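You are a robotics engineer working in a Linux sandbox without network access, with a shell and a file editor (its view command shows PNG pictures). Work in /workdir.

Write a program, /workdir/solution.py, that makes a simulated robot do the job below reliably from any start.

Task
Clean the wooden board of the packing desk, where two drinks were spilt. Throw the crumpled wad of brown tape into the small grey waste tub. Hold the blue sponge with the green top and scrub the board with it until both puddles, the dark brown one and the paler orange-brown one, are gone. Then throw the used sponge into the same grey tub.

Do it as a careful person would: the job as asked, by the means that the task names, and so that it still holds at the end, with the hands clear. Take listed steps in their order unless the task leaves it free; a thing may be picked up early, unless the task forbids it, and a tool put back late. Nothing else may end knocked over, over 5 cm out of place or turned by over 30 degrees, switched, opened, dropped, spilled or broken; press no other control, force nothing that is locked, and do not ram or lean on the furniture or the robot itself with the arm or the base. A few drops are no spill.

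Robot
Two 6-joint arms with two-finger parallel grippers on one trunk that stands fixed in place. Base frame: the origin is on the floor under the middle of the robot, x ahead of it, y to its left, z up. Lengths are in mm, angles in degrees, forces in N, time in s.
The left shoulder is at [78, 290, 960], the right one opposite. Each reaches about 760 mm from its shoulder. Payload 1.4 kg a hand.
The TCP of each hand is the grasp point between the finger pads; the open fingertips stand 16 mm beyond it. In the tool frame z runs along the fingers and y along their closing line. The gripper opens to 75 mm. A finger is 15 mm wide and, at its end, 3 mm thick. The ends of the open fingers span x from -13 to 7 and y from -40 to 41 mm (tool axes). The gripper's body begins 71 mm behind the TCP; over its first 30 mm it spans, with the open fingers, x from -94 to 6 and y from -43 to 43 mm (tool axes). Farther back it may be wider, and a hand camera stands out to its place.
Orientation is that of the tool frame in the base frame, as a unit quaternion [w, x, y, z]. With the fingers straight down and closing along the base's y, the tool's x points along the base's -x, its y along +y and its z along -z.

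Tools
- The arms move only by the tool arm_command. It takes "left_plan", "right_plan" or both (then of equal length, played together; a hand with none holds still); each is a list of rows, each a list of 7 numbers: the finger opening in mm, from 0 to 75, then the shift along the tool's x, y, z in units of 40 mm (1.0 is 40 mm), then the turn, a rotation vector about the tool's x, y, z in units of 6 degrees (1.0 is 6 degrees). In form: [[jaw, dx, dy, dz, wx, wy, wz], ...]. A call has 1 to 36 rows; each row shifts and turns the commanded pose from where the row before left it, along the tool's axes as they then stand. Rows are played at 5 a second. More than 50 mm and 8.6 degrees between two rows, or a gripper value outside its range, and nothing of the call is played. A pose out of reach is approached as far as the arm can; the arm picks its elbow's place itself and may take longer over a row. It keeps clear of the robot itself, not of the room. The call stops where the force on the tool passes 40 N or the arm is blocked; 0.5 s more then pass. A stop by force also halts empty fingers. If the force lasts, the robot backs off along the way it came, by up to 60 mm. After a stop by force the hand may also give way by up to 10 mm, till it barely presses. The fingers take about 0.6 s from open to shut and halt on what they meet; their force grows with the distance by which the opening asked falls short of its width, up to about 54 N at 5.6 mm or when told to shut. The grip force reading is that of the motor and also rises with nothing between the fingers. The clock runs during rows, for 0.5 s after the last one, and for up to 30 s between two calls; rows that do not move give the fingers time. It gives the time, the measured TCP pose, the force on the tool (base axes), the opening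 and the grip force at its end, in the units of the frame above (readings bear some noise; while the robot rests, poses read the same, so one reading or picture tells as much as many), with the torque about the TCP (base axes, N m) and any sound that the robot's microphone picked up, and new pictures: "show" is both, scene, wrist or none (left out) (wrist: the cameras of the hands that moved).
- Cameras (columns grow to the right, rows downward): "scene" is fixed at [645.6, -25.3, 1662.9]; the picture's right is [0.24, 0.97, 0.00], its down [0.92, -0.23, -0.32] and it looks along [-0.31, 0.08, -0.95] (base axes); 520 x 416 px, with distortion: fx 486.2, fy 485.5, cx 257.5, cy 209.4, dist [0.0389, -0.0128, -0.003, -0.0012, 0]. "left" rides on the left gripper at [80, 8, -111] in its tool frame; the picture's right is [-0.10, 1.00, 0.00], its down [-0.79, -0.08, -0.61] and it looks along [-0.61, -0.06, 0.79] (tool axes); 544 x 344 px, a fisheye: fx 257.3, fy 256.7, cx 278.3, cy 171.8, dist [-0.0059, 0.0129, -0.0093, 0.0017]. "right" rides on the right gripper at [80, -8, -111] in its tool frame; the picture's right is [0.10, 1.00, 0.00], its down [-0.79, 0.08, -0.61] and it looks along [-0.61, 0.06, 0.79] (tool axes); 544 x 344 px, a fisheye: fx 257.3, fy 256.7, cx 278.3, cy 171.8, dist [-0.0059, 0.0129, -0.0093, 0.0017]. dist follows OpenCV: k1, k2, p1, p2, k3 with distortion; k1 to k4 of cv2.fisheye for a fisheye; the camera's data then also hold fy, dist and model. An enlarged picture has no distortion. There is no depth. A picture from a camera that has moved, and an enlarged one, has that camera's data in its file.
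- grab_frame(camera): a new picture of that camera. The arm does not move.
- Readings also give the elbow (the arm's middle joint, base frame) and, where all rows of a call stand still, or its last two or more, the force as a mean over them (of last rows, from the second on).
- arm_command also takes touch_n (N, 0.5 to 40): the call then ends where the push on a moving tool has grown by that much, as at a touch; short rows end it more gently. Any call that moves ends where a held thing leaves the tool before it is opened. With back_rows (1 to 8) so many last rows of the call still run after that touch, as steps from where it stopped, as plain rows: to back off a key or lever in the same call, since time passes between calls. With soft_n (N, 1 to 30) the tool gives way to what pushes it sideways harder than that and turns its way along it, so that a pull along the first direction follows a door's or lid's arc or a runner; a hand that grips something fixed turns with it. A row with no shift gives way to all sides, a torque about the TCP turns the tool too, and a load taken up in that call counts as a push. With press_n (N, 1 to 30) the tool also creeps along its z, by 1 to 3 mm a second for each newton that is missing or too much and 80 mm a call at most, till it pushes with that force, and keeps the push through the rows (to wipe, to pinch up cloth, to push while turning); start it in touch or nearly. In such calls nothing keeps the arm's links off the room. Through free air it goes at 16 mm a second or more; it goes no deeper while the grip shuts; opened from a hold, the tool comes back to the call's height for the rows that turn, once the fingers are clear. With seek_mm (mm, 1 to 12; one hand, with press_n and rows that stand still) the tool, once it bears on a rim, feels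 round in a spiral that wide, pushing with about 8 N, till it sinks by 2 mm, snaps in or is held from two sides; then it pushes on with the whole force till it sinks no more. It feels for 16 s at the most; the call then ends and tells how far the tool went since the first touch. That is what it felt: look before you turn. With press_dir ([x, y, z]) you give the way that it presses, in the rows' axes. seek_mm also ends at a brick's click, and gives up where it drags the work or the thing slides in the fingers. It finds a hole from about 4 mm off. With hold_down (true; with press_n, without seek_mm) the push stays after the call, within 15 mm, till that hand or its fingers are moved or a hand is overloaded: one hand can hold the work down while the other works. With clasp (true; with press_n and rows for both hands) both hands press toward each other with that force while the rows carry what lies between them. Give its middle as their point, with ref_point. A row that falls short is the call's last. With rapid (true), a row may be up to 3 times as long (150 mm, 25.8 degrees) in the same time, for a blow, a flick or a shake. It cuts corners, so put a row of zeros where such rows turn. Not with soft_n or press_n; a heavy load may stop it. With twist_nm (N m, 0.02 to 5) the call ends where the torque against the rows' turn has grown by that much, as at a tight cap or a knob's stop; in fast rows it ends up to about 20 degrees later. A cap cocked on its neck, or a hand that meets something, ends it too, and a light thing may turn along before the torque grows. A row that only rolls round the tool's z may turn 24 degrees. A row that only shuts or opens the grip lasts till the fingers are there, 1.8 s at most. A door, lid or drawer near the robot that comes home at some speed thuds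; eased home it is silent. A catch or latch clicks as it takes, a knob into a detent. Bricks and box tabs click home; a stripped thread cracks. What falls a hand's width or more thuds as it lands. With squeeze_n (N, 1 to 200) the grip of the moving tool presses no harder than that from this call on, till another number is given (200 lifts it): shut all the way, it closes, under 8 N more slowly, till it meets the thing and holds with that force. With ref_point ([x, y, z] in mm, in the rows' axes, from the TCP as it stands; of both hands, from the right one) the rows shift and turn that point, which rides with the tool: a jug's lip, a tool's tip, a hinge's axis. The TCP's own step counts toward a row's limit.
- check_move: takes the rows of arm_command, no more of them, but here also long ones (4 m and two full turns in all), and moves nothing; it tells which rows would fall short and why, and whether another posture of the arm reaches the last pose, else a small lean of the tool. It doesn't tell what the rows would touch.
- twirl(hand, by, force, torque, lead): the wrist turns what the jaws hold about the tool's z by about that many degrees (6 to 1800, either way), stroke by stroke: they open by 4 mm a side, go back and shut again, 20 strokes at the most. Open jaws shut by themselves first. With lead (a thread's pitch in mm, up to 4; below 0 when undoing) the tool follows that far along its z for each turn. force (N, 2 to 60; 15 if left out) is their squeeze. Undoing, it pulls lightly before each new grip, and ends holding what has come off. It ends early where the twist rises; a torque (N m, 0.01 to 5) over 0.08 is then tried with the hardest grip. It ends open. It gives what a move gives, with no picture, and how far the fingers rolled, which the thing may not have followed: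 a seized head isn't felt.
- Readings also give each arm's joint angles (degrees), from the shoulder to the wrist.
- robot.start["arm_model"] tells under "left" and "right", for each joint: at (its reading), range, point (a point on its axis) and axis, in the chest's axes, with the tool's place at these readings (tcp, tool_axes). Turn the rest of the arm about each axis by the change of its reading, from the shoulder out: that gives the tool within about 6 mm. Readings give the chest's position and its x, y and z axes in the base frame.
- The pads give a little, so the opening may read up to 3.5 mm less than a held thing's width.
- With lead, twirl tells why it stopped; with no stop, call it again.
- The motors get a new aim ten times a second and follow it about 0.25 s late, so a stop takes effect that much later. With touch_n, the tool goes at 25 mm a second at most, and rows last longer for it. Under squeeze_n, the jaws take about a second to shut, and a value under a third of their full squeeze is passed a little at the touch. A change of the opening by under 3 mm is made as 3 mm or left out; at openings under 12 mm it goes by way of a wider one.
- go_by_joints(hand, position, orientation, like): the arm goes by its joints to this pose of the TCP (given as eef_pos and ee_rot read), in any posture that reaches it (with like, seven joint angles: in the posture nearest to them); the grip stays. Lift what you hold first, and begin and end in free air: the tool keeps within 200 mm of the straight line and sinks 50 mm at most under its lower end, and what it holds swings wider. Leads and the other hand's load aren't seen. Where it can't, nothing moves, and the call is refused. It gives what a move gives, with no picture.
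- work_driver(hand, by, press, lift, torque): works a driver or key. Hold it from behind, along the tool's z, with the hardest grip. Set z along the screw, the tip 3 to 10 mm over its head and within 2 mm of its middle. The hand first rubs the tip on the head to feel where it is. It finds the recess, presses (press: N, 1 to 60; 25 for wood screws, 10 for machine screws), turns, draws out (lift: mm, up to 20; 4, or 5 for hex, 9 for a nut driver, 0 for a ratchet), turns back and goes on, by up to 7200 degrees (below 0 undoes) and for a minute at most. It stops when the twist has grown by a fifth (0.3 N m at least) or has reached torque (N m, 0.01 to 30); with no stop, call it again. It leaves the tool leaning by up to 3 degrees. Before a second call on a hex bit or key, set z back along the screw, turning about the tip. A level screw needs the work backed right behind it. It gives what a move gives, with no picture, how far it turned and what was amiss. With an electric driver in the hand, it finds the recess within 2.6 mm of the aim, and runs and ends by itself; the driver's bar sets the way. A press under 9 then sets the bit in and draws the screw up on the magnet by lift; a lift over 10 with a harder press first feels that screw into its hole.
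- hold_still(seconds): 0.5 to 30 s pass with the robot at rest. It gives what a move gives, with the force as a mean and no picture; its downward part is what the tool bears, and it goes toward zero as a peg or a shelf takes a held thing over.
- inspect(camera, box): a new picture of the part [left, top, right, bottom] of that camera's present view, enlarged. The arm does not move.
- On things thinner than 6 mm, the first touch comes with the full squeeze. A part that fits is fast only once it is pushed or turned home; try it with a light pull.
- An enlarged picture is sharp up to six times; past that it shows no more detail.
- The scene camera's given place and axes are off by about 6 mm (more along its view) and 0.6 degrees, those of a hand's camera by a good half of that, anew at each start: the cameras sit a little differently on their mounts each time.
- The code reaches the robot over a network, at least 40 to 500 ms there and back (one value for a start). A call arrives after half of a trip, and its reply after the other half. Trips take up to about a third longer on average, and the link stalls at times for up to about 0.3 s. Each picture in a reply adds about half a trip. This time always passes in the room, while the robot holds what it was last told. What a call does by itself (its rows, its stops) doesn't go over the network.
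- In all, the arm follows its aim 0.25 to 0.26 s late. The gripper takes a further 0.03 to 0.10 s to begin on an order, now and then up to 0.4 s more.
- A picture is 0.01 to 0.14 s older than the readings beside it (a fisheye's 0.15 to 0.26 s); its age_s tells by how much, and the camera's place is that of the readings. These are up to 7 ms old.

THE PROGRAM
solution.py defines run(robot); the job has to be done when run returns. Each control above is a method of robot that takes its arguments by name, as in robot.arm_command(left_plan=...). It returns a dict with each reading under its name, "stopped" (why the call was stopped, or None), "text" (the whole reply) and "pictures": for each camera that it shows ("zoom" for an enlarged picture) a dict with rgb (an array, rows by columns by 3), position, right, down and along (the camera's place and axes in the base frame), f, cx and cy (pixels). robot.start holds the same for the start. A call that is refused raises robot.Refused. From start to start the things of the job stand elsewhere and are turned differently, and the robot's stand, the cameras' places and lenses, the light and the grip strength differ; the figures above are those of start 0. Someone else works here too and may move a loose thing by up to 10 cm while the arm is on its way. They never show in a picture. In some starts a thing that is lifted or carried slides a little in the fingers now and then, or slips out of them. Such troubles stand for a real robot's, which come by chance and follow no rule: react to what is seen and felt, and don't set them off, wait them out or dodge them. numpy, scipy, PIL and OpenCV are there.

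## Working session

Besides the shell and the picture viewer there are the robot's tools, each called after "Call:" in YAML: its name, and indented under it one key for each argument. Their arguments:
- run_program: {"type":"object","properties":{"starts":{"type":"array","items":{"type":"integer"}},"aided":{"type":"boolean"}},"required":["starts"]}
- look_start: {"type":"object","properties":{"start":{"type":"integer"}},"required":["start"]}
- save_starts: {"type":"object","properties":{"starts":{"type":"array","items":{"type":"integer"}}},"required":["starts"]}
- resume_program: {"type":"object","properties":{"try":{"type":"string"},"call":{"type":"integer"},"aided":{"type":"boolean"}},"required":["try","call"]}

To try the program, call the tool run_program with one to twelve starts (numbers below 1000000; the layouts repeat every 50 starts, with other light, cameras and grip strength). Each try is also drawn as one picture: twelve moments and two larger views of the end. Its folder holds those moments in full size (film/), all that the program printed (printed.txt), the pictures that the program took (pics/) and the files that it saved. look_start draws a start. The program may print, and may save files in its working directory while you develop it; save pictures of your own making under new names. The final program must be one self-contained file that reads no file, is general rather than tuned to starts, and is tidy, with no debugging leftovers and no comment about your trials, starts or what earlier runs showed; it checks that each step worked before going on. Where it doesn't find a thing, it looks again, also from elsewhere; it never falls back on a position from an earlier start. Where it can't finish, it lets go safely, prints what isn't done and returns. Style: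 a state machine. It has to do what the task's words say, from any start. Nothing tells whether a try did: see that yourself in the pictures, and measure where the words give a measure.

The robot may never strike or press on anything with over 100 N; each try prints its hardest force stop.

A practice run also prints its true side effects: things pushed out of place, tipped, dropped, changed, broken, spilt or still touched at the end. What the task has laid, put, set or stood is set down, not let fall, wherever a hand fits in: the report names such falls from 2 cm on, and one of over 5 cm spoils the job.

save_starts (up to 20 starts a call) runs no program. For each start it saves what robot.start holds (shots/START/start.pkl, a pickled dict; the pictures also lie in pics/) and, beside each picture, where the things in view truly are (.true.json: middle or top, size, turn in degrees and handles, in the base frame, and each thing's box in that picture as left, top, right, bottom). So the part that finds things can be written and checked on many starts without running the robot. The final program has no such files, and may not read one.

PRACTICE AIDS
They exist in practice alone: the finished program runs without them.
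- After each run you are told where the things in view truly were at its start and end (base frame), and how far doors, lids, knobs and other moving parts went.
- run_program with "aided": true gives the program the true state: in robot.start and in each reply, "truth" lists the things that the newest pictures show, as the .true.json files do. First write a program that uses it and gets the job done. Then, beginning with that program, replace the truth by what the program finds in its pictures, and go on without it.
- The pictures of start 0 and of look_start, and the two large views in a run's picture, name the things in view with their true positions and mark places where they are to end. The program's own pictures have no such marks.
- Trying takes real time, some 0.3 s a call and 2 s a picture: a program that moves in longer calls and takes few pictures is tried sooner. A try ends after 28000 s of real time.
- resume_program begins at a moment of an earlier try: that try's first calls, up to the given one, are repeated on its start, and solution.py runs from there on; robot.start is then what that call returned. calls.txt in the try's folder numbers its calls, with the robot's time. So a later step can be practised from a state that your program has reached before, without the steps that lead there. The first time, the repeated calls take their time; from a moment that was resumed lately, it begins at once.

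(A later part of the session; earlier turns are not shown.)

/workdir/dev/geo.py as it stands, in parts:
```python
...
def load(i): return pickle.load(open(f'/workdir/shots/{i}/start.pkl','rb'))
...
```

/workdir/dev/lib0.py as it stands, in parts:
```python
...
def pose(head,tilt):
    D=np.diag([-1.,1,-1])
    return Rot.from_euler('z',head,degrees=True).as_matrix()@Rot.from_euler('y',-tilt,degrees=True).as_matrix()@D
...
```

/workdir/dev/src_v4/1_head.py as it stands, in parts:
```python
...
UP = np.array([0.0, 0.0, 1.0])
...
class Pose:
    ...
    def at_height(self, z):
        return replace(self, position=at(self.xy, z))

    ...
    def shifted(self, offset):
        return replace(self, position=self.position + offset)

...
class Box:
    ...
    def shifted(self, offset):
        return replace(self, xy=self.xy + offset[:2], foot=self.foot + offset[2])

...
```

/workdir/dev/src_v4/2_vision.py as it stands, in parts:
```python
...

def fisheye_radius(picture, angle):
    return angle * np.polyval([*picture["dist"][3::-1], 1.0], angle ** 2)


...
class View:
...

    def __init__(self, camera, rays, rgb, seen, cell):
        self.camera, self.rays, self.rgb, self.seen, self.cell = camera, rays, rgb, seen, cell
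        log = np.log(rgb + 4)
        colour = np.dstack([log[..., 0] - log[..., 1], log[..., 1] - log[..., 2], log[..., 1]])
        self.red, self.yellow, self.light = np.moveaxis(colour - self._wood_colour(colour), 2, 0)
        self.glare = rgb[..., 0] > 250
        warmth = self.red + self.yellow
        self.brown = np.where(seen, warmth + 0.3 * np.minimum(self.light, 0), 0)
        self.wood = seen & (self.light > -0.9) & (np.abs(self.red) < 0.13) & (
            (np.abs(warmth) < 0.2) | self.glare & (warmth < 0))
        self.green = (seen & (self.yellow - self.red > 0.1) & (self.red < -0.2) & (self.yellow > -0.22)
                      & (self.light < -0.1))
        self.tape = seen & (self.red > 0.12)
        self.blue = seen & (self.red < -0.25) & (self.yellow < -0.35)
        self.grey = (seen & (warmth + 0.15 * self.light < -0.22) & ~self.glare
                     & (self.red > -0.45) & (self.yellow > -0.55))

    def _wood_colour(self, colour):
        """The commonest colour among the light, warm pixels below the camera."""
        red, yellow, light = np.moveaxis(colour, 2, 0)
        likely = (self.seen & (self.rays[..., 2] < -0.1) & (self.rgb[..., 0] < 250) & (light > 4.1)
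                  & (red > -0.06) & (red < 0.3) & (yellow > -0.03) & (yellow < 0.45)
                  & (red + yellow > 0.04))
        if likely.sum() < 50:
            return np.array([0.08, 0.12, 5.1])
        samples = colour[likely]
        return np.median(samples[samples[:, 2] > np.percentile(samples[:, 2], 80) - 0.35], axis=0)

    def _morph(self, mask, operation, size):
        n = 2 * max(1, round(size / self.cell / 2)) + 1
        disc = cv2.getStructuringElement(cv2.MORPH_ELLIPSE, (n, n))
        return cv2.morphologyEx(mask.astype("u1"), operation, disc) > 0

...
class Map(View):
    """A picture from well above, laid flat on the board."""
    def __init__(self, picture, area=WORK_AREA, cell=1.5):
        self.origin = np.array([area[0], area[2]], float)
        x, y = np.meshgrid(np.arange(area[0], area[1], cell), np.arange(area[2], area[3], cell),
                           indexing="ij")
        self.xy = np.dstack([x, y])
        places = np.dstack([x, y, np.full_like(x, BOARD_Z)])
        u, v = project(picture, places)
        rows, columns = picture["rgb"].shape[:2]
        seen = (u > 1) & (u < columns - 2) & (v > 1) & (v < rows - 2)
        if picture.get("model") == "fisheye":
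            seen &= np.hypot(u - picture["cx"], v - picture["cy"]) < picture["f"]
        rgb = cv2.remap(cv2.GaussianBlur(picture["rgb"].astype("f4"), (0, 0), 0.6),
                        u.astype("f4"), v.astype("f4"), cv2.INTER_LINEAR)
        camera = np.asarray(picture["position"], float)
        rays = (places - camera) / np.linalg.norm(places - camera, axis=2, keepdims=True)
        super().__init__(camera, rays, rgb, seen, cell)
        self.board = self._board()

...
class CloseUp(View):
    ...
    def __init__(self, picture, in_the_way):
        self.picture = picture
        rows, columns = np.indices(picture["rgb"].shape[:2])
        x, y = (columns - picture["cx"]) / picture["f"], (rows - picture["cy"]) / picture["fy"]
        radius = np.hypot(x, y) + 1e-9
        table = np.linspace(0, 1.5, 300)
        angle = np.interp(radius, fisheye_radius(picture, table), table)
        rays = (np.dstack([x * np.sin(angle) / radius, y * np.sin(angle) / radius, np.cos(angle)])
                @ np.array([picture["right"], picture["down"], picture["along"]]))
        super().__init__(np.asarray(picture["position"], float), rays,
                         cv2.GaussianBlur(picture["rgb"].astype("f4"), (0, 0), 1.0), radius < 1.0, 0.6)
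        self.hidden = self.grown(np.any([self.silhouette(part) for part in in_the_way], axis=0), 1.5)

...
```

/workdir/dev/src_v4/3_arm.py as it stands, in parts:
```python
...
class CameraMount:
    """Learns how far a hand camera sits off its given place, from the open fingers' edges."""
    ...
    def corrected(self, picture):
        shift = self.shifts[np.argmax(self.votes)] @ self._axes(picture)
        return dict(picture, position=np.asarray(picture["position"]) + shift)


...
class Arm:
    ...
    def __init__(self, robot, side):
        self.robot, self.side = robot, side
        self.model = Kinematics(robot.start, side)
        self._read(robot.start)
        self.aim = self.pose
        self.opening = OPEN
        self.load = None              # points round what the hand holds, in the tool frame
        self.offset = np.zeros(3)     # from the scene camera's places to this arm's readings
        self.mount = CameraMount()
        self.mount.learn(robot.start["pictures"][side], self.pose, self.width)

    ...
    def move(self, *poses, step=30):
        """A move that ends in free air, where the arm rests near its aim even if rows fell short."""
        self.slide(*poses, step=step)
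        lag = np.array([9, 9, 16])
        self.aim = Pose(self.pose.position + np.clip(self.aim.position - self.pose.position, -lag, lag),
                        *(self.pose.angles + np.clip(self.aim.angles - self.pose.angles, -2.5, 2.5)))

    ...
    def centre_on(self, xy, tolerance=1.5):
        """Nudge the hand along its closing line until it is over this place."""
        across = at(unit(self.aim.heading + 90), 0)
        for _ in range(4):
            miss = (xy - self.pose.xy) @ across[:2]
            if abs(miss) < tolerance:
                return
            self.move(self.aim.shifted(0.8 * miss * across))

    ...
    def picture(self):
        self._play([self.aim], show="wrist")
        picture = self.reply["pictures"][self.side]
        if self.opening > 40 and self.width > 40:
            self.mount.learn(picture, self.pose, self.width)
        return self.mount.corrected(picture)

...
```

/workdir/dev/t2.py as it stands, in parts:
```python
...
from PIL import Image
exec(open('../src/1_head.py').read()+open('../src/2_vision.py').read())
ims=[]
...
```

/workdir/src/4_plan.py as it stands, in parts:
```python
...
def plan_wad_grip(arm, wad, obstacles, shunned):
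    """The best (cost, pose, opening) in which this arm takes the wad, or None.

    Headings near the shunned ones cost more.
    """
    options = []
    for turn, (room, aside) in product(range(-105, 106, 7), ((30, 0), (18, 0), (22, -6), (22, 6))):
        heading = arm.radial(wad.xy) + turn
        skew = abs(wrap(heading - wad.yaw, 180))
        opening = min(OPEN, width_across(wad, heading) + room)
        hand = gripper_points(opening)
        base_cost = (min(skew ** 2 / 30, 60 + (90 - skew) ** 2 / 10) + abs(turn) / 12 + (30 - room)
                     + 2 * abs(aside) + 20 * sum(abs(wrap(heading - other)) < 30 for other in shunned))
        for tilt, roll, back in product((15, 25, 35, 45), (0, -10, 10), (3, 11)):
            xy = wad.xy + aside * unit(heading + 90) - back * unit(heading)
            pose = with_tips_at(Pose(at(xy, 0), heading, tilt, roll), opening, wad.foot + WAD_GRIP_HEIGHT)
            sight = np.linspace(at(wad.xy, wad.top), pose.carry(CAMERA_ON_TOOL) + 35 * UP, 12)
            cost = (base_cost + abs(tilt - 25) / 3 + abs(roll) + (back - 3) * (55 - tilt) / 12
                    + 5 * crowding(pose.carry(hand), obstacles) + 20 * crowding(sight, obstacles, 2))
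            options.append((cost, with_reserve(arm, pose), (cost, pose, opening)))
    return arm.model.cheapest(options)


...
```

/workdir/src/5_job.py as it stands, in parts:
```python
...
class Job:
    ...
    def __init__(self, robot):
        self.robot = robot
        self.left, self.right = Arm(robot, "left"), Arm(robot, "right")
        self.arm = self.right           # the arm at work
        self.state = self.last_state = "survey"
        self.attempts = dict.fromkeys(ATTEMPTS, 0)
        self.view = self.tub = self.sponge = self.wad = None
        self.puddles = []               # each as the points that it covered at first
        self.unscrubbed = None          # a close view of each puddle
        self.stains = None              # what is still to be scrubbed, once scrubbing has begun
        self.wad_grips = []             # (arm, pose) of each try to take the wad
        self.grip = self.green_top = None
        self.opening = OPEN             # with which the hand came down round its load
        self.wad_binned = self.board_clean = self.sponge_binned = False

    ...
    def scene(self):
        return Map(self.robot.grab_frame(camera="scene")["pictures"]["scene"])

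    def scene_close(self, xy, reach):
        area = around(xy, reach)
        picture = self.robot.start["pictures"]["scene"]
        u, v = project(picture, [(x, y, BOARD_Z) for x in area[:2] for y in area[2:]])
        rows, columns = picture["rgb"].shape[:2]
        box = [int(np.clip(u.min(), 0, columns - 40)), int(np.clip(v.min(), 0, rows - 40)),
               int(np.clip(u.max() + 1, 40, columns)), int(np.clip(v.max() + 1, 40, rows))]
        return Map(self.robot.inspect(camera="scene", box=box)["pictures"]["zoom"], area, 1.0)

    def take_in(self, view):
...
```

```bash
cd /workdir; python3 - <<'E'
def sub(f,a,b):
    s=open(f).read(); assert s.count(a)==1,(f,a,s.count(a))
    open(f,'w').write(s.replace(a,b))
V='src/2_vision.py';A='src/3_arm.py';P='src/4_plan.py';J='src/5_job.py'
sub(V,'''    def __init__(self, camera, rays, rgb, seen, cell):
        self.camera, self.rays, self.rgb, self.seen, self.cell = camera, rays, rgb, seen, cell
        log = np.log(rgb + 4)
        colour = np.dstack([log[..., 0] - log[..., 1], log[..., 1] - log[..., 2], log[..., 1]])
        self.red, self.yellow, self.light = np.moveaxis(colour - self._wood_colour(colour), 2, 0)
''','''    def __init__(self, picture, rays, rgb, seen, cell):
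        self.camera = np.asarray(picture["position"], float)
        self.rays, self.rgb, self.seen, self.cell = rays, rgb, seen, cell
        log = np.log(rgb + 4)
        colour = np.dstack([log[..., 0] - log[..., 1], log[..., 1] - log[..., 2], log[..., 1]])
        self.wood_colour = self._wood_colour(colour, picture.get("wood_colour"))
        self.red, self.yellow, self.light = np.moveaxis(colour - self.wood_colour, 2, 0)
''')
s=open(V).read()
a=s.index('    def _wood_colour('); b=s.index('    def _morph(')
s=s[:a]+'''    def _wood_colour(self, colour, known):
        """The commonest light colour below the camera, near the one that this camera showed before."""
        wood, play = (PALE_WOOD, 0.3) if known is None else (known, 0.09)
        samples = colour[self.seen & (self.rays[..., 2] < -0.1) & (self.rgb[..., 0] < 250) & (colour[..., 2] > 4.1)]
        for radius in (play, 0.07, 0.05):
            near = samples[np.linalg.norm(samples[:, :2] - wood[:2], axis=1) < radius]
            if len(near) > 50:
                wood = np.median(near[near[:, 2] > np.percentile(near[:, 2], 80) - 0.35], axis=0)
        return wood

'''+s[b:]
s=s.replace('''        camera = np.asarray(picture["position"], float)
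        rays = (places - camera) / np.linalg.norm(places - camera, axis=2, keepdims=True)
        super().__init__(camera, rays, rgb, seen, cell)
''','''        rays = places - picture["position"]
        super().__init__(picture, rays / np.linalg.norm(rays, axis=2, keepdims=True), rgb, seen, cell)
''')
s=s.replace('''        super().__init__(np.asarray(picture["position"], float), rays,
                         cv2.GaussianBlur(picture["rgb"].astype("f4"), (0, 0), 1.0), radius < 1.0, 0.6)
''','''        rgb = cv2.GaussianBlur(picture["rgb"].astype("f4"), (0, 0), 1.0)
        super().__init__(picture, rays, rgb, radius < 1.0, 0.6)
''')
s=s.replace('''def fisheye_radius(''','''PALE_WOOD = np.array([0.07, 0.11, 5.1])     # logarithms of red/green, green/blue and green


def fisheye_radius(''')
open(V,'w').write(s)
sub(A,'''        self.mount = CameraMount()
''','''        self.wood_colour = Map(robot.start["pictures"][side]).wood_colour
        self.mount = CameraMount()
''')
sub(A,'return self.mount.corrected(picture)','return dict(self.mount.corrected(picture), wood_colour=self.wood_colour)')
sub(A,'''        for _ in range(4):
            if self.pose.z - z < 1.0:
                return
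            self.move(self.aim.shifted((z - self.pose.z) * UP), step=step)
''','''        for _ in range(5):
            if self.pose.z - z < 1.0:
                return
            self.move(self.aim.at_height(z - max(0.0, self.pose.z - self.aim.z)), step=step)
''')
sub(J,'''        return Map(self.robot.grab_frame(camera="scene")["pictures"]["scene"])
''','''        picture = self.robot.grab_frame(camera="scene")["pictures"]["scene"]
        return Map(dict(picture, wood_colour=self.wood_colour))
''')
sub(J,'''        return Map(self.robot.inspect(camera="scene", box=box)["pictures"]["zoom"], area, 1.0)
''','''        picture = self.robot.inspect(camera="scene", box=box)["pictures"]["zoom"]
        return Map(dict(picture, wood_colour=self.wood_colour), area, 1.0)
''')
sub(J,'''        self.view = self.tub = self.sponge = self.wad = None
''','''        self.wood_colour = Map(robot.start["pictures"]["scene"]).wood_colour
        self.view = self.tub = self.sponge = self.wad = None
''')
sub(P,'product((15, 25, 35, 45), (0, -10, 10), (3, 11))','product((15, 25, 35, 45), (0, -10, 10), (0, 10) if skew > 70 else (0,))')
sub(P,'''base_cost + abs(tilt - 25) / 3 + abs(roll) + (back - 3) * (55 - tilt) / 12''','''base_cost + (tilt - 25) ** 2 / 25 + abs(roll) + back * (55 - tilt) / 12''')
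E
cd dev; cat > t9.py <<'E'
from t1 import *
np.set_printoptions(precision=2,suppress=True,floatmode="fixed")
for i in range(40):
    st=load(i); print(i,*[Map(st['pictures'][s]).wood_colour for s in ('scene','left','right')])
E
python3 t9.py | paste - - ; python3 t1.py
```

```text
0 [0.08 0.11 5.00] [0.05 0.11 4.98] [0.12 0.17 5.13]	1 [0.09 0.13 5.14] [0.09 0.15 5.03] [0.05 0.12 4.96]
2 [0.00 0.08 5.16] [0.03 0.11 5.15] [0.07 0.14 4.99]	3 [0.17 0.19 5.10] [0.12 0.19 5.01] [0.12 0.19 5.02]
4 [0.09 0.15 5.02] [0.10 0.16 4.82] [0.08 0.14 4.92]	5 [0.08 0.07 5.06] [0.07 0.08 5.05] [0.10 0.11 5.10]
6 [0.12 0.15 5.09] [0.10 0.13 5.09] [0.08 0.14 5.09]	7 [0.09 0.15 5.23] [0.11 0.20 4.96] [0.06 0.16 4.92]
8 [0.06 0.09 5.20] [0.08 0.15 4.98] [0.07 0.13 4.97]	9 [0.07 0.11 5.15] [0.08 0.12 4.93] [0.09 0.13 5.11]
10 [0.02 0.07 5.45] [0.07 0.09 5.25] [0.06 0.08 4.98]	11 [0.05 0.09 5.25] [0.07 0.12 5.14] [0.08 0.10 5.15]
12 [0.09 0.15 5.08] [0.11 0.14 5.08] [0.09 0.16 5.02]	13 [0.04 0.07 5.18] [0.06 0.11 5.05] [0.04 0.09 5.16]
14 [0.13 0.17 5.15] [0.09 0.17 5.04] [0.13 0.18 5.17]	15 [0.06 0.06 5.18] [0.07 0.11 5.17] [0.08 0.12 5.22]
16 [0.06 0.10 5.18] [0.02 0.10 5.07] [0.08 0.16 5.14]	17 [0.07 0.09 5.13] [0.08 0.11 5.12] [0.09 0.14 5.10]
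18 [0.02 0.04 5.22] [0.05 0.07 5.15] [0.06 0.09 5.30]	19 [0.07 0.09 5.18] [0.05 0.10 5.14] [0.08 0.10 5.11]
20 [0.10 0.14 5.07] [0.08 0.11 4.94] [0.12 0.14 5.06]	21 [0.11 0.12 5.23] [0.07 0.13 4.96] [0.05 0.11 4.98]
22 [0.04 0.05 5.15] [0.04 0.11 5.01] [0.06 0.12 5.03]	23 [0.07 0.11 5.08] [0.08 0.13 5.13] [0.06 0.11 4.95]
24 [0.06 0.07 5.11] [0.09 0.10 4.92] [0.08 0.13 5.02]	25 [0.01 0.06 5.33] [0.06 0.11 5.24] [0.10 0.13 5.04]
26 [0.04 0.09 5.12] [0.08 0.12 5.05] [0.10 0.15 4.91]	27 [0.06 0.08 5.15] [0.08 0.12 5.00] [0.10 0.12 5.12]
28 [0.06 0.09 5.20] [0.05 0.11 5.07] [0.04 0.10 5.07]	29 [0.09 0.14 5.18] [0.09 0.14 4.98] [0.10 0.17 5.17]
30 [0.08 0.10 5.16] [0.13 0.15 5.12] [0.06 0.12 4.98]	31 [0.04 0.07 5.14] [0.05 0.10 4.84] [0.04 0.09 5.05]
32 [0.09 0.12 5.17] [0.10 0.13 5.00] [0.07 0.12 5.03]	33 [0.08 0.12 5.18] [0.06 0.10 5.05] [0.06 0.12 4.95]
34 [0.09 0.14 5.12] [0.08 0.14 4.86] [0.11 0.16 5.18]	35 [0.05 0.12 5.10] [0.04 0.11 5.12] [0.04 0.11 5.08]
36 [0.07 0.03 5.06] [0.10 0.14 4.98] [0.08 0.14 4.85]	37 [-0.06  0.04  5.15] [0.08 0.13 5.11] [0.04 0.12 5.10]
38 [0.06 0.06 5.08] [0.04 0.05 5.07] [0.07 0.09 5.13]	39 [0.09 0.10 5.09] [0.08 0.12 5.11] [0.11 0.16 5.02]
0 tub [-11.   9.] -0 sp [-10.   9.] 0 wad [-11.   8.] -2 | r486/523 a3555 s0.77 t80 | r570/596 a2632 s0.25 t40
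1 tub [-6.  7.] -0 sp [-5.  3.] 0 wad [-3.  5.] -0 | r436/471 a3539 s0.86 t91 | r533/559 a2509 s0.25 t36
2 tub [-2.  2.] 1 sp [-1. -0.] 4 wad [-1. -1.] -1 | r488/526 a3717 s0.88 t83 | r558/583 a2356 s0.21 t64
3 tub [-8. -8.] 0 sp [-10.  -9.] 1 wad [-10. -10.] -0 | r478/516 a3472 s0.80 t92 | r546/574 a3323 s0.30 t80 | r776/786 a281 s0.78 t367
4 tub [-3. -4.] -0 sp [-3. -3.] -1 wad [ 1. -2.] -1 | r532/568 a3854 s0.91 t84 | r647/674 a2822 s0.29 t65
5 tub [-7.  6.] -0 sp [-4.  6.] 1 wad [-7.  8.] 0 | r436/473 a3791 s0.86 t116 | r534/560 a2570 s0.27 t35
6 tub [-12.   6.] -0 sp [-11.   8.] 0 wad [-15.   6.] -1 | r480/517 a3888 s0.94 t128 | r595/622 a2628 s0.26 t58
7 tub [10. -6.] -0 sp [32. -4.] 88 wad [14. -6.] -1 | r492/530 a3485 s0.76 t71 | r567/592 a2428 s0.23 t65
8 tub [-2.  5.] -0 sp [-6.  3.] 2 wad [-1.  0.] 1 | r535/571 a3290 s0.72 t88 | r624/651 a2542 s0.25 t65
9 tub [-6. -6.] -0 sp [-9. -8.] 1 wad [-2. -7.] 2 | r530/560 a3269 s0.86 t55 | r644/669 a2556 s0.25 t90
10 tub [1. 9.] -0 sp [2. 9.] 4 wad [3. 9.] 2 | r496/536 a3974 s0.81 t77 | r564/592 a2990 s0.32 t40
11 tub [-11.  12.] 1 sp [-12.   9.] 1 wad [-8. 10.] 6 | r536/573 a3501 s0.71 t67 | r622/650 a3141 s0.27 t85
12 tub [ -6. -11.] 0 sp [ -5. -11.] -0 wad [-4. -9.] 2 | r473/510 a3854 s0.94 t125 | r573/604 a3357 s0.32 t55
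13 tub [-13.   6.] 0 sp [-10.   7.] -0 wad [-12.   7.] -1 | r489/526 a3384 s0.72 t115 | r547/572 a2392 s0.23 t47
14 tub [ 6. -4.] -1 sp [ 8. -6.] 3 wad [ 7. -7.] 0 | r486/523 a3787 s0.93 t112 | r588/619 a3481 s0.33 t50
15 tub [6. 3.] -1 sp [12.  6.] -1 wad [6. 6.] -3 | r444/481 a2914 s0.75 t58 | r547/568 a1978 s0.23 t100
16 tub [5. 5.] -1 sp [5. 7.] -4 wad [2. 1.] 1 | r490/527 a3933 s0.86 t79 | r586/613 a2642 s0.25 t66
17 tub [-11.   4.] -0 sp [-13.   6.] 0 wad [-15.   3.] 3 | r484/523 a3625 s0.74 t132 | r549/577 a3254 s0.28 t54
18 tub [ -2. -11.] 1 sp [ -5. -15.] -0 wad [ -1. -17.] -2 | r422/459 a3812 s0.76 t70 | r532/557 a2434 s0.26 t62
19 tub [-5. 13.] 0 sp [-6. 16.] 1 wad [-8. 10.] 0 | r489/525 a3848 s0.86 t120 | r603/630 a2632 s0.22 t41
20 tub [-5.  9.] 1 sp [-4.  7.] 0 wad [-6.  9.] 1 | r487/523 a3712 s0.80 t88 | r603/629 a2635 s0.25 t53
21 tub [-17.  14.] 0 sp [-18.  14.] 0 wad [-17.  16.] 3 | r444/482 a3496 s0.70 t76 | r502/530 a3436 s0.33 t60
22 tub [-18.  12.] -0 sp [-19.  12.] 5 wad [-17.  10.] -0 | r481/518 a3706 s0.84 t104 | r566/592 a2502 s0.24 t51
23 tub [-4. 17.] 1 sp [-5. 19.] 0 wad [-2. 15.] 1 | r445/483 a3969 s0.93 t95 | r539/565 a2711 s0.27 t51
24 tub [14.  8.] -0 sp [12.  7.] 1 wad [15.  5.] -2 | r552/587 a3728 s0.86 t99 | r665/691 a2617 s0.24 t41
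25 tub [ 1. -3.] -0 sp [9. 0.] 7 wad [-2. -7.] 0 | r434/472 a3242 s0.69 t85 | r535/561 a2232 s0.23 t76
26 tub [  9. -13.] -0 sp [  9. -13.] -0 wad [  7. -15.] 1 | r487/520 a3139 s0.72 t57 | r586/612 a2581 s0.25 t71
27 tub [-11.  -5.] 1 sp [-10.  -6.] 1 wad [-8. -8.] 2 | r473/510 a3841 s0.83 t94 | r571/596 a2570 s0.26 t67
28 tub [ 1. -1.] -2 sp [2. 1.] 2 wad [ 2. -4.] 0 | r482/520 a3978 s0.88 t103 | r581/607 a2682 s0.25 t57
29 tub [-6.  1.] -1 sp [2. 4.] -1 wad [-8.  5.] -2 | r535/573 a3807 s0.92 t108 | r621/644 a2192 s0.25 t44
30 tub [-12.   1.] 0 sp [-14.   4.] 6 wad [-15.   1.] 2 | r425/461 a4012 s0.80 t103 | r553/587 a3488 s0.31 t60
31 tub [-7. 14.] 1 sp [-8. 17.] 0 wad [-5. 17.] -3 | r540/576 a3744 s0.81 t93 | r647/672 a2419 s0.24 t49
32 tub [-4. -3.] -0 sp [-4. -7.] -2 wad [-4. -3.] 2 | r532/566 a3312 s0.73 t91 | r618/644 a2648 s0.26 t51
33 tub [-8.  1.] 0 sp [-7.  3.] -1 wad [-6. -1.] -1 | r427/466 a3355 s0.54 t95 | r529/560 a3294 s0.32 t65
34 tub [-4.  4.] 0 sp [-3.  3.] 1 wad [-4.  1.] 2 | r435/470 a3818 s0.89 t87 | r563/590 a2770 s0.28 t59
35 tub [261. -28.] -0 sp [ 1. 10.] -0 wad [-4.  9.] -2 | r496/535 a3942 s0.93 t85 | r562/587 a2596 s0.25 t54
36 tub [6. 6.] -1 sp [5. 8.] -4 wad [5. 4.] 4 | r545/582 a3728 s0.73 t97 | r656/682 a2678 s0.26 t44
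37 tub [-3. -8.] 0 sp [-2. -7.] 3 wad [ -2. -10.] 2 | r479/514 a3506 s0.72 t63 | r604/635 a3085 s0.22 t80
38 tub [-2. 10.] -0 sp [2. 9.] 1 wad [-3.  8.] -0 | r443/480 a3728 s0.85 t85 | r538/564 a2534 s0.22 t53
39 tub [-7. -5.] 1 sp [-3. -9.] -4 wad [-4. -7.] 1 | r429/466 a3638 s0.87 t112 | r533/564 a3267 s0.30 t50
```

```bash
cd /workdir && wc -l src/*.py && cat src/1_head.py src/2_vision.py
```

```text
  146 src/1_head.py
  412 src/2_vision.py
  271 src/3_arm.py
  177 src/4_plan.py
  473 src/5_job.py
   39 src/9_debug.py
 1518 total
"""Clean the packing desk: bin the tape wad, scrub both puddles away, bin the sponge.

A state machine (see Job.run).  The scene camera finds the things and checks the
result of each step; the hand cameras guide the last centimetres.  Lengths are in
mm and angles in degrees, in the robot's base frame, unless a name says otherwise.
"""
from dataclasses import dataclass, replace
from itertools import product

import cv2
import numpy as np
from scipy.optimize import least_squares
from scipy.spatial.transform import Rotation

BOARD_Z = 750.0
WORK_AREA = (200.0, 860.0, -380.0, 440.0)    # x and y limits of what the arms can reach
UP = np.array([0.0, 0.0, 1.0])


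# --------------------------------------------------------------------------- geometry

def unit(angle):
    return np.array([np.cos(np.radians(angle)), np.sin(np.radians(angle))])


def bearing(vector):
    return float(np.degrees(np.arctan2(vector[1], vector[0])))


def wrap(angle, period=360.0):
    return (angle + period / 2) % period - period / 2


def at(xy, z):
    return np.array([xy[0], xy[1], z], float)


FINGERS_DOWN = np.diag([-1.0, 1.0, -1.0])


@dataclass
class Pose:
    """Fingers down, leaning forward by tilt, rolled about the forward line, facing heading."""
    position: np.ndarray
    heading: float
    tilt: float
    roll: float = 0.0

    @classmethod
    def of(cls, position, axes):
        pitch, roll, heading = Rotation.from_matrix(axes @ FINGERS_DOWN).as_euler("yxz", degrees=True)
        return cls(np.array(position, float), heading, -pitch, roll)

    @property
    def angles(self):
        return np.array([self.heading, self.tilt, self.roll], float)

    @property
    def axes(self):
        lean = Rotation.from_euler("yxz", [-self.tilt, self.roll, self.heading], degrees=True)
        return lean.as_matrix() @ FINGERS_DOWN

    @property
    def xy(self):
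        return self.position[:2]

    @property
    def z(self):
        return self.position[2]

    def at_height(self, z):
        return replace(self, position=at(self.xy, z))

    def over(self, xy):
        return replace(self, position=at(xy, self.z))

    def shifted(self, offset):
        return replace(self, position=self.position + offset)

    def toward(self, other, share):
        return Pose(self.position + share * (other.position - self.position),
                    *(self.angles + share * (other.angles - self.angles)))

    def carry(self, tool_points):
        """Points of the tool frame in the base frame."""
        return self.position + tool_points @ self.axes.T

    def in_tool(self, points):
        return (points - self.position) @ self.axes


@dataclass
class Box:
    """A thing that stands on the board, as an upright box with rounded corners."""
    xy: np.ndarray
    yaw: float              # of the long side
    length: float
    width: float
    height: float
    corner: float
    profile: tuple = ((0, 0), (1, 0))     # (share of the height, inset of the outline there)
    foot: float = BOARD_Z

    @property
    def middle(self):
        return at(self.xy, self.foot + self.height / 2)

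    @property
    def top(self):
        return self.foot + self.height

    @property
    def axes(self):
        return np.array([unit(self.yaw), unit(self.yaw + 90)])

    def shifted(self, offset):
        return replace(self, xy=self.xy + offset[:2], foot=self.foot + offset[2])

    def surface(self):
        """Points whose hull is the thing."""
        angles = np.radians([quarter + a for quarter in (0, 90, 180, 270) for a in (1, 30, 60, 89)])
        outward = np.column_stack([np.cos(angles), np.sin(angles)])
        inner = np.sign(outward) * (np.array([self.length, self.width]) / 2 - self.corner)
        return np.vstack([
            np.column_stack([self.xy + (inner + (self.corner - inset) * outward) @ self.axes,
                             np.full(len(angles), self.foot + share * self.height)])
            for share, inset in self.profile])

    def outline_distance(self, points):
        """Signed distance to the outline as seen from above; negative inside."""
        local = np.abs((np.asarray(points)[..., :2] - self.xy) @ self.axes.T)
        beyond = local - (np.array([self.length, self.width]) / 2 - self.corner)
        return (np.linalg.norm(np.maximum(beyond, 0), axis=-1)
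                + np.minimum(beyond.max(axis=-1), 0) - self.corner)

    def distance(self, points):
        side = self.outline_distance(points)
        above = np.asarray(points)[..., 2] - self.top
        return (np.hypot(np.maximum(side, 0), np.maximum(above, 0))
                + np.minimum(np.maximum(side, above), 0))


TUB = Box(np.zeros(2), 0.0, 130.0, 100.0, 60.0, 14.0, ((0, 5), (1, 0)))
SPONGE = Box(np.zeros(2), 0.0, 90.0, 60.0, 32.0, 8.0)
GREEN_LAYER = replace(SPONGE, height=8.0, foot=SPONGE.top - 8.0)
WAD = Box(np.zeros(2), 0.0, 50.0, 26.0, 20.0, 12.0, ((0, 10), (0.5, 0), (1, 10)))


# ----------------------------------------------------------------------------- vision

PALE_WOOD = np.array([0.07, 0.11, 5.1])     # logarithms of red/green, green/blue and green


def fisheye_radius(picture, angle):
    return angle * np.polyval([*picture["dist"][3::-1], 1.0], angle ** 2)


def project(picture, points):
    """Columns and rows at which a picture shows these points."""
    offset = np.asarray(points, float) - picture["position"]
    x, y, z = (offset @ np.asarray(picture[axis]) for axis in ("right", "down", "along"))
    if picture.get("model") == "fisheye":
        radius = np.hypot(x, y) + 1e-9
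        scale = fisheye_radius(picture, np.minimum(np.arctan2(radius, z), 1.5)) / radius
        u, v = x * scale, y * scale
    else:
        u, v = x / np.maximum(z, 1e-3), y / np.maximum(z, 1e-3)
        if picture.get("dist") is not None:
            k1, k2, p1, p2, k3 = picture["dist"]
            r2 = np.minimum(u * u + v * v, 1.5)
            scale = np.polyval([k3, k2, k1, 1.0], r2)
            u, v = (u * scale + 2 * p1 * u * v + p2 * (r2 + 2 * u * u),
                    v * scale + 2 * p2 * u * v + p1 * (r2 + 2 * v * v))
    return picture["cx"] + picture["f"] * u, picture["cy"] + picture.get("fy", picture["f"]) * v


def around(xy, reach):
    return xy[0] - reach, xy[0] + reach, xy[1] - reach, xy[1] + reach


def hull_distance(corners, points):
    """Signed distance of points in a plane to the hull of the corners; negative inside."""
    hull = corners[cv2.convexHull(corners.astype("f4"), returnPoints=False).ravel()]
    normals = (np.roll(hull, -1, axis=0) - hull)[:, ::-1] * [1, -1]
    normals /= np.linalg.norm(normals, axis=1, keepdims=True) + 1e-9
    return (points @ normals.T - (hull * normals).sum(axis=1)).max(axis=1)


@dataclass
class Fit:
    box: Box
    misfit: float       # mean distance between the outline that was seen and the box's
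    upright: np.ndarray     # the direction in which the box is seen to stand

    @property
    def lean(self):
        return float(np.degrees(np.arccos(min(1.0, self.upright[2]))))


class View:
    """A grid of sight lines from one camera, with colours told relative to the wood's."""
    HEIGHT_PLAY = 0.0       # how far the board's height and slope, as seen, may be off
    LEAN_PLAY = 0.0

    def __init__(self, picture, rays, rgb, seen, cell):
        self.camera = np.asarray(picture["position"], float)
        self.rays, self.rgb, self.seen, self.cell = rays, rgb, seen, cell
        log = np.log(rgb + 4)
        colour = np.dstack([log[..., 0] - log[..., 1], log[..., 1] - log[..., 2], log[..., 1]])
        self.wood_colour = self._wood_colour(colour, picture.get("wood_colour"))
        self.red, self.yellow, self.light = np.moveaxis(colour - self.wood_colour, 2, 0)
        self.glare = rgb[..., 0] > 250
        warmth = self.red + self.yellow
        self.brown = np.where(seen, warmth + 0.3 * np.minimum(self.light, 0), 0)
        self.wood = seen & (self.light > -0.9) & (np.abs(self.red) < 0.13) & (
            (np.abs(warmth) < 0.2) | self.glare & (warmth < 0))
        self.green = (seen & (self.yellow - self.red > 0.1) & (self.red < -0.2) & (self.yellow > -0.22)
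                      & (self.light < -0.1))
        self.tape = seen & (self.red > 0.12)
        self.blue = seen & (self.red < -0.25) & (self.yellow < -0.35)
        self.grey = (seen & (warmth + 0.15 * self.light < -0.22) & ~self.glare
                     & (self.red > -0.45) & (self.yellow > -0.55))

    def _wood_colour(self, colour, known):
        """The commonest light colour below the camera, near the one that this camera showed before."""
        wood, play = (PALE_WOOD, 0.3) if known is None else (known, 0.09)
        samples = colour[self.seen & (self.rays[..., 2] < -0.1) & (self.rgb[..., 0] < 250) & (colour[..., 2] > 4.1)]
        for radius in (play, 0.07, 0.05):
            near = samples[np.linalg.norm(samples[:, :2] - wood[:2], axis=1) < radius]
            if len(near) > 50:
                wood = np.median(near[near[:, 2] > np.percentile(near[:, 2], 80) - 0.35], axis=0)
        return wood

    def _morph(self, mask, operation, size):
        n = 2 * max(1, round(size / self.cell / 2)) + 1
        disc = cv2.getStructuringElement(cv2.MORPH_ELLIPSE, (n, n))
        return cv2.morphologyEx(mask.astype("u1"), operation, disc) > 0

    def opened(self, mask, size):
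        return self._morph(mask, cv2.MORPH_OPEN, size)

    def closed(self, mask, size):
        return self._morph(mask, cv2.MORPH_CLOSE, size)

    def grown(self, mask, margin):
        return self._morph(mask, cv2.MORPH_DILATE, 2 * margin)

    @staticmethod
    def filled(mask):
        outlines = cv2.findContours(mask.astype("u1"), cv2.RETR_EXTERNAL, cv2.CHAIN_APPROX_NONE)[0]
        return cv2.drawContours(np.zeros(mask.shape, "u1"), outlines, -1, 1, cv2.FILLED) > 0

    def _polygon(self, cells):
        corners = cv2.convexHull(np.round(cells[:, ::-1]).astype("i4"))
        return cv2.fillConvexPoly(np.zeros(self.seen.shape, "u1"), corners, 1) > 0

    def hull(self, mask):
        return self._polygon(np.argwhere(mask))

    def silhouette(self, points):
        return self._polygon(self.cells_of(points))

    def patches(self, mask, least_area):
        """The mask's connected patches, largest first."""
        _, labels, stats, _ = cv2.connectedComponentsWithStats(mask.astype("u1"))
        areas = stats[1:, cv2.CC_STAT_AREA] * self.cell ** 2
        return [labels == k + 1 for k in np.argsort(-areas) if areas[k] >= least_area]

    def meets(self, rays, z):
        """Where these sight lines pass the height z."""
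        falls = np.minimum(rays[..., 2:], -0.02)
        return self.camera[:2] + rays[..., :2] * (z - self.camera[2]) / falls

    def outline(self, patch, hidden):
        """The sight lines along a patch's edge, but for where something may hide more of it."""
        known = cv2.erode((self.seen & ~hidden).astype("u1"), np.ones((7, 7), "u1"), borderValue=0)
        patch = self.filled(patch)
        inner = cv2.erode(patch.astype("u1"), cv2.getStructuringElement(cv2.MORPH_CROSS, (3, 3)))
        return self.rays[patch & (inner == 0) & (known > 0)]

    def fit(self, rays, guesses):
        """Move a box, from the best of these guesses, until the sight lines graze it."""
        if len(rays) < 20:
            return None
        rays = rays[::max(1, len(rays) // 150)]
        sight = rays.mean(axis=0) / np.linalg.norm(rays.mean(axis=0))
        plane = np.linalg.svd(sight[None])[2][1:].T
        distance = np.linalg.norm(guesses[0].middle - self.camera)

        def flat(directions):
            return distance * (directions @ plane) / np.maximum(directions @ sight, 0.05)[:, None]

        def turn(p):
            return Rotation.from_euler("zxy", [p[2], *(self.LEAN_PLAY * p[4:])], degrees=True)

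        def misses(p, guess, surface):
            middle = guess.middle + [p[0], p[1], self.HEIGHT_PLAY * p[3]]
            return hull_distance(flat(turn(p).apply(surface) + middle - self.camera), targets) + self.cell / 2

        def errors(p, guess, surface):
            """Edges well outside the box hardly count: they may be those of other things."""
            miss = misses(p, guess, surface) / 1.5
            miss = np.where(miss > 0, miss / np.hypot(1, miss / 2), np.arcsinh(miss))
            return np.append(6 * miss / np.sqrt(len(rays)), p / [25, 25, 12, 1, 1, 1])

        targets = flat(rays)
        shapes = [(guess, guess.surface() - guess.middle) for guess in guesses]
        results = [least_squares(errors, np.zeros(6), args=shape, max_nfev=40, x_scale=[5, 5, 5, 1, 1, 1])
                   for shape in shapes]
        best = int(np.argmin([result.cost for result in results]))
        p, guess = results[best].x, guesses[best]
        box = replace(guess, xy=guess.xy + p[:2], yaw=guess.yaw + p[2], foot=guess.foot + self.HEIGHT_PLAY * p[3])
        return Fit(box, float(np.minimum(np.abs(misses(p, *shapes[best])), 10).mean()), turn(p).apply(UP))

    def fit_patch(self, patch, shape, hidden, turns=(0, 45, 90, 135)):
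        """The shape fitted to a patch; None if too little of the patch's edge is in sight."""
        rays = self.outline(patch, hidden)
        if len(rays) * self.cell < 0.8 * (shape.length + shape.width):
            return None
        xy = self.meets(self.rays[patch].mean(axis=0), shape.middle[2])
        return self.fit(rays, [replace(shape, xy=xy, yaw=shape.yaw + turn) for turn in turns])


def best_fit(fits, tolerance):
    return min((fit for fit in fits if fit and fit.misfit < tolerance), key=lambda fit: fit.misfit, default=None)


def green_layer_of(sponge):
    return replace(GREEN_LAYER, xy=sponge.xy, yaw=sponge.yaw, foot=sponge.top - GREEN_LAYER.height)


def sponge_under(layer):
    return replace(SPONGE, xy=layer.xy, yaw=layer.yaw, foot=layer.top - SPONGE.height)


@dataclass
class Patch:
    """A brown patch on the board."""
    points: np.ndarray
    area: float
    strength: float

    @property
    def xy(self):
        return self.points.mean(axis=0)

    @property
    def axes(self):
        """Its narrow and its long direction, as columns."""
        return np.linalg.eigh(np.cov(self.points.T))[1]

    @property
    def width(self):
        return np.ptp(self.points @ self.axes[:, 0])


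class Map(View):
    """A picture from well above, laid flat on the board."""

    def __init__(self, picture, area=WORK_AREA, cell=1.5):
        self.origin = np.array([area[0], area[2]], float)
        x, y = np.meshgrid(np.arange(area[0], area[1], cell), np.arange(area[2], area[3], cell),
                           indexing="ij")
        self.xy = np.dstack([x, y])
        places = np.dstack([x, y, np.full_like(x, BOARD_Z)])
        u, v = project(picture, places)
        rows, columns = picture["rgb"].shape[:2]
        seen = (u > 1) & (u < columns - 2) & (v > 1) & (v < rows - 2)
        if picture.get("model") == "fisheye":
            seen &= np.hypot(u - picture["cx"], v - picture["cy"]) < picture["f"]
        rgb = cv2.remap(cv2.GaussianBlur(picture["rgb"].astype("f4"), (0, 0), 0.6),
                        u.astype("f4"), v.astype("f4"), cv2.INTER_LINEAR)
        rays = places - picture["position"]
        super().__init__(picture, rays / np.linalg.norm(rays, axis=2, keepdims=True), rgb, seen, cell)
        self.board = self._board()

    def _board(self):
        """The convex outline of the wood, and so of the board with all that stands on it."""
        patches = self.patches(self.opened(self.wood, 14), 1500)
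        if not patches:
            return np.zeros_like(self.seen)
        return self.hull(np.any([p for p in patches if p.sum() > 0.2 * patches[0].sum()], axis=0))

    def cells_of(self, points):
        return (self.meets(points - self.camera, BOARD_Z) - self.origin) / self.cell

    def sample(self, layer, places):
        cells = np.round((np.asarray(places)[..., :2] - self.origin) / self.cell).astype(int)
        cells = np.clip(cells, 0, np.array(layer.shape[:2]) - 1)
        return layer[cells[..., 0], cells[..., 1]]

    def depth_in(self, mask):
        """For each cell, how far inside the mask it lies."""
        padded = np.pad(mask.astype("u1"), 1)
        return cv2.distanceTransform(padded, cv2.DIST_L2, 5)[1:-1, 1:-1] * self.cell

    def room(self, ignored=None):
        """For each cell, how far the bare wood reaches around it."""
        free = self.wood & (np.abs(self.brown) < 0.1)
        if ignored:
            free |= self.grown(self.silhouette(ignored.surface()), 12)
        return self.depth_in(self.closed(free, 4))

    def find_tub(self):
        grey = self.board & self.grey
        lit = self.opened(grey & (self.light > -0.9), 20)
        grey &= (self.light > -1.5) | self.grown(lit, 25)
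        patches = [patch for patch in self.patches(self.opened(self.closed(grey, 4), 20), 10000)
                   if lit[patch].mean() > 0.1]
        fit = best_fit([self.fit_patch(patch, TUB, ~self.board) for patch in patches[:4]], 3.5)
        return fit and fit.box

    def find_sponge(self):
        """The sponge, found by its green layer."""
        patches = self.patches(self.opened(self.closed(self.green, 4), 8), 2500)
        fit = best_fit([self.fit_patch(patch, GREEN_LAYER, ~self.seen) for patch in patches[:4]], 5.0)
        return fit and sponge_under(fit.box)

    def packaging(self):
        """The red-orange cartons and pouches, with their labels."""
        orange = self.seen & (self.red > 0.33) & (self.red > self.yellow + 0.04)
        hulls = [self.hull(patch) for patch in self.patches(self.closed(orange, 8), 700)]
        return np.any(hulls + [np.zeros_like(orange)], axis=0)

    def against_wood(self, layer, reach=35):
        """A layer less the level that it has on the clean wood nearby."""
        weight = self.opened(self.wood & (np.abs(self.brown) < 0.15), 8).astype("f4")

        def blur(values):
            return cv2.GaussianBlur(values.astype("f4"), (0, 0), reach / self.cell)

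        for _ in range(3):
            difference = layer - blur(layer * weight) / (blur(weight) + 1e-3)
            spread = np.median(np.abs(difference[weight > 0])) if weight.any() else 0
            weight = weight * (np.abs(difference) < 0.01 + 5 * spread)
        return difference

    def brown_patches(self):
        """Brown patches with wood around them: the puddles and the wad."""
        brown, light = self.against_wood(self.brown), self.against_wood(self.light)
        usable = (self.seen & self.grown(self.board, 6) & (light > -1.7)
                  & ~self.grown(self.packaging(), 8))
        tinted = usable & (brown > 0.075) & (self.red > -0.02)
        glint = usable & (light > 0.17) & self.grown(tinted, 20)
        mask = self.closed(tinted, 4) | self.closed(glint | tinted & self.grown(glint, 12), 12)
        found = []
        for patch in self.patches(self.opened(self.filled(mask), 6), 150):
            ring = self.grown(patch, 14) & ~self.grown(patch, 5) & self.seen
            coloured = patch & tinted
            if (self.wood[ring].mean() > 0.35 and coloured.sum() > 0.08 * patch.sum()
                    and np.median((self.red - self.yellow)[coloured]) < 0.08):
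                found.append(Patch(self.xy[patch], patch.sum() * self.cell ** 2,
                                   float(np.percentile(brown[coloured], 90))))
        return found

    def wad_among(self, patches):
        for patch in patches:
            if patch.strength > 0.33 and 350 < patch.area < 1700 and patch.width < 42:
                xy = self.meets(at(patch.xy, BOARD_Z) - self.camera, WAD.middle[2])
                return replace(WAD, xy=xy, yaw=bearing(patch.axes[:, 1]))
        return None

    def tub_has_moved(self, tub, before, in_the_way=None):
        """Whether wood shows where the tub stood, or the tub where wood was."""
        place = self.silhouette(tub.surface())
        taken = before.wood & self.grey & ~self.wood & self.grown(place, 40) & ~place
        if in_the_way is not None:
            taken &= ~self.grown(self.silhouette(in_the_way), 25)
        changed = place & self.wood & ~before.wood | taken
        return bool(self.patches(self.opened(changed, 6), 300))

    def shows_in_tub(self, tub, colour, least_area):
        """Whether a patch of this colour lies within the tub's rim."""
        place = self.silhouette(tub.surface())
        return any(place[patch].mean() > 0.93
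                   for patch in self.patches(self.opened(colour, 4), least_area))

    def load_offset(self, colour, points, heading):
        """From where the tip of a held thing is seen to where these points of it are read, or None."""
        axes = np.array([unit(heading), unit(heading + 90)])

        def tip(mask):
            local = self.meets(self.rays[mask], points[:, 2].mean()) @ axes.T
            front = local[local[:, 0] > local[:, 0].max() - 18]
            return np.array([front[:, 0].max(), (front[:, 1].min() + front[:, 1].max()) / 2]) @ axes

        expected = self.silhouette(points)
        offsets = [tip(expected) - tip(patch) for patch in self.patches(self.opened(colour, 4), 80)
                   if patch.sum() < 1.3 * expected.sum()]
        return min((offset for offset in offsets if np.linalg.norm(offset) < 50), key=np.linalg.norm, default=None)

    def footprint(self, points, margin):
        return self.grown(self.silhouette(np.column_stack([points, np.full(len(points), BOARD_Z)])), margin)

    def tint(self):
        return cv2.GaussianBlur(self.against_wood(self.brown, 60).astype("f4"), (0, 0), 1.5 / self.cell)

    def residue(self, puddle, before):
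        """The places in and around a puddle that are still stained; None if it is not in plain view."""
        bare = self.wood | (self.brown > 0)
        if bare[self.footprint(puddle, 3)].mean() < 0.98:
            return None
        figure = before.wood & ~self.footprint(puddle, 5) & ~self.grown(before.tint() > 0.07, 5)
        tint = self.tint() - np.where(figure, np.maximum(before.tint(), 0), 0)
        zone = self.footprint(puddle, 55) & (self.depth_in(self.filled(bare)) > 5)
        zone &= ~self.grown(self.packaging(), 8)
        grain = 1.5 * np.median(np.abs(tint[zone]))
        patches = self.patches(zone & (tint > np.clip(4 * grain, 0.022, 0.04)), 12)
        self.dbg = tint, zone, grain  # dbg
        return self.xy[np.any(patches, axis=0)] if patches else np.empty((0, 2))


class CloseUp(View):
    """A hand camera's picture of what is near the fingers."""
    HEIGHT_PLAY = 10.0
    LEAN_PLAY = 4.0

    def __init__(self, picture, in_the_way):
        self.picture = picture
        rows, columns = np.indices(picture["rgb"].shape[:2])
        x, y = (columns - picture["cx"]) / picture["f"], (rows - picture["cy"]) / picture["fy"]
        radius = np.hypot(x, y) + 1e-9
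        table = np.linspace(0, 1.5, 300)
        angle = np.interp(radius, fisheye_radius(picture, table), table)
        rays = (np.dstack([x * np.sin(angle) / radius, y * np.sin(angle) / radius, np.cos(angle)])
                @ np.array([picture["right"], picture["down"], picture["along"]]))
        rgb = cv2.GaussianBlur(picture["rgb"].astype("f4"), (0, 0), 1.0)
        super().__init__(picture, rays, rgb, radius < 1.0, 0.6)
        self.hidden = self.grown(np.any([self.silhouette(part) for part in in_the_way], axis=0), 1.5)

    def cells_of(self, points):
        return np.column_stack(project(self.picture, points)[::-1])

    def _patches_at(self, mask, box, reach, least_area):
        zone = self.grown(self.silhouette(box.surface()), reach / 2)
        mask = self.opened(self.closed(mask & ~self.hidden, 3), 3)
        return [patch for patch in self.patches(mask, least_area) if zone[patch].any()]

    def find_wad(self, expected, reach):
        """The brown patch of the wad's size that lies nearest to where it is expected."""
        found = []
        for patch in self._patches_at(self.tape, expected, reach, 100):
            places = self.meets(self.rays[patch], expected.middle[2])
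            wad = replace(expected, xy=self.meets(self.rays[patch].mean(axis=0), expected.middle[2]),
                          yaw=bearing(Patch(places, 0, 0).axes[:, 1]))
            size = patch.sum() / self.silhouette(wad.surface()).sum()
            if 0.3 < size < 1.8 and np.linalg.norm(wad.xy - expected.xy) < reach:
                found.append(wad)
        return min(found, key=lambda wad: np.linalg.norm(wad.xy - expected.xy), default=None)

    def find_sponge(self, expected, reach):
        layer = green_layer_of(expected)
        fits = [self.fit_patch(patch, layer, self.hidden, (0, -20, 20))
                for patch in self._patches_at(self.green, layer, reach, 200)]
        self.fits = fits  # dbg
        fit = best_fit([fit for fit in fits if fit and fit.lean < 12
                        and np.linalg.norm(fit.box.middle - layer.middle) < reach], 1.5)
        return fit and replace(fit, box=sponge_under(fit.box))
```

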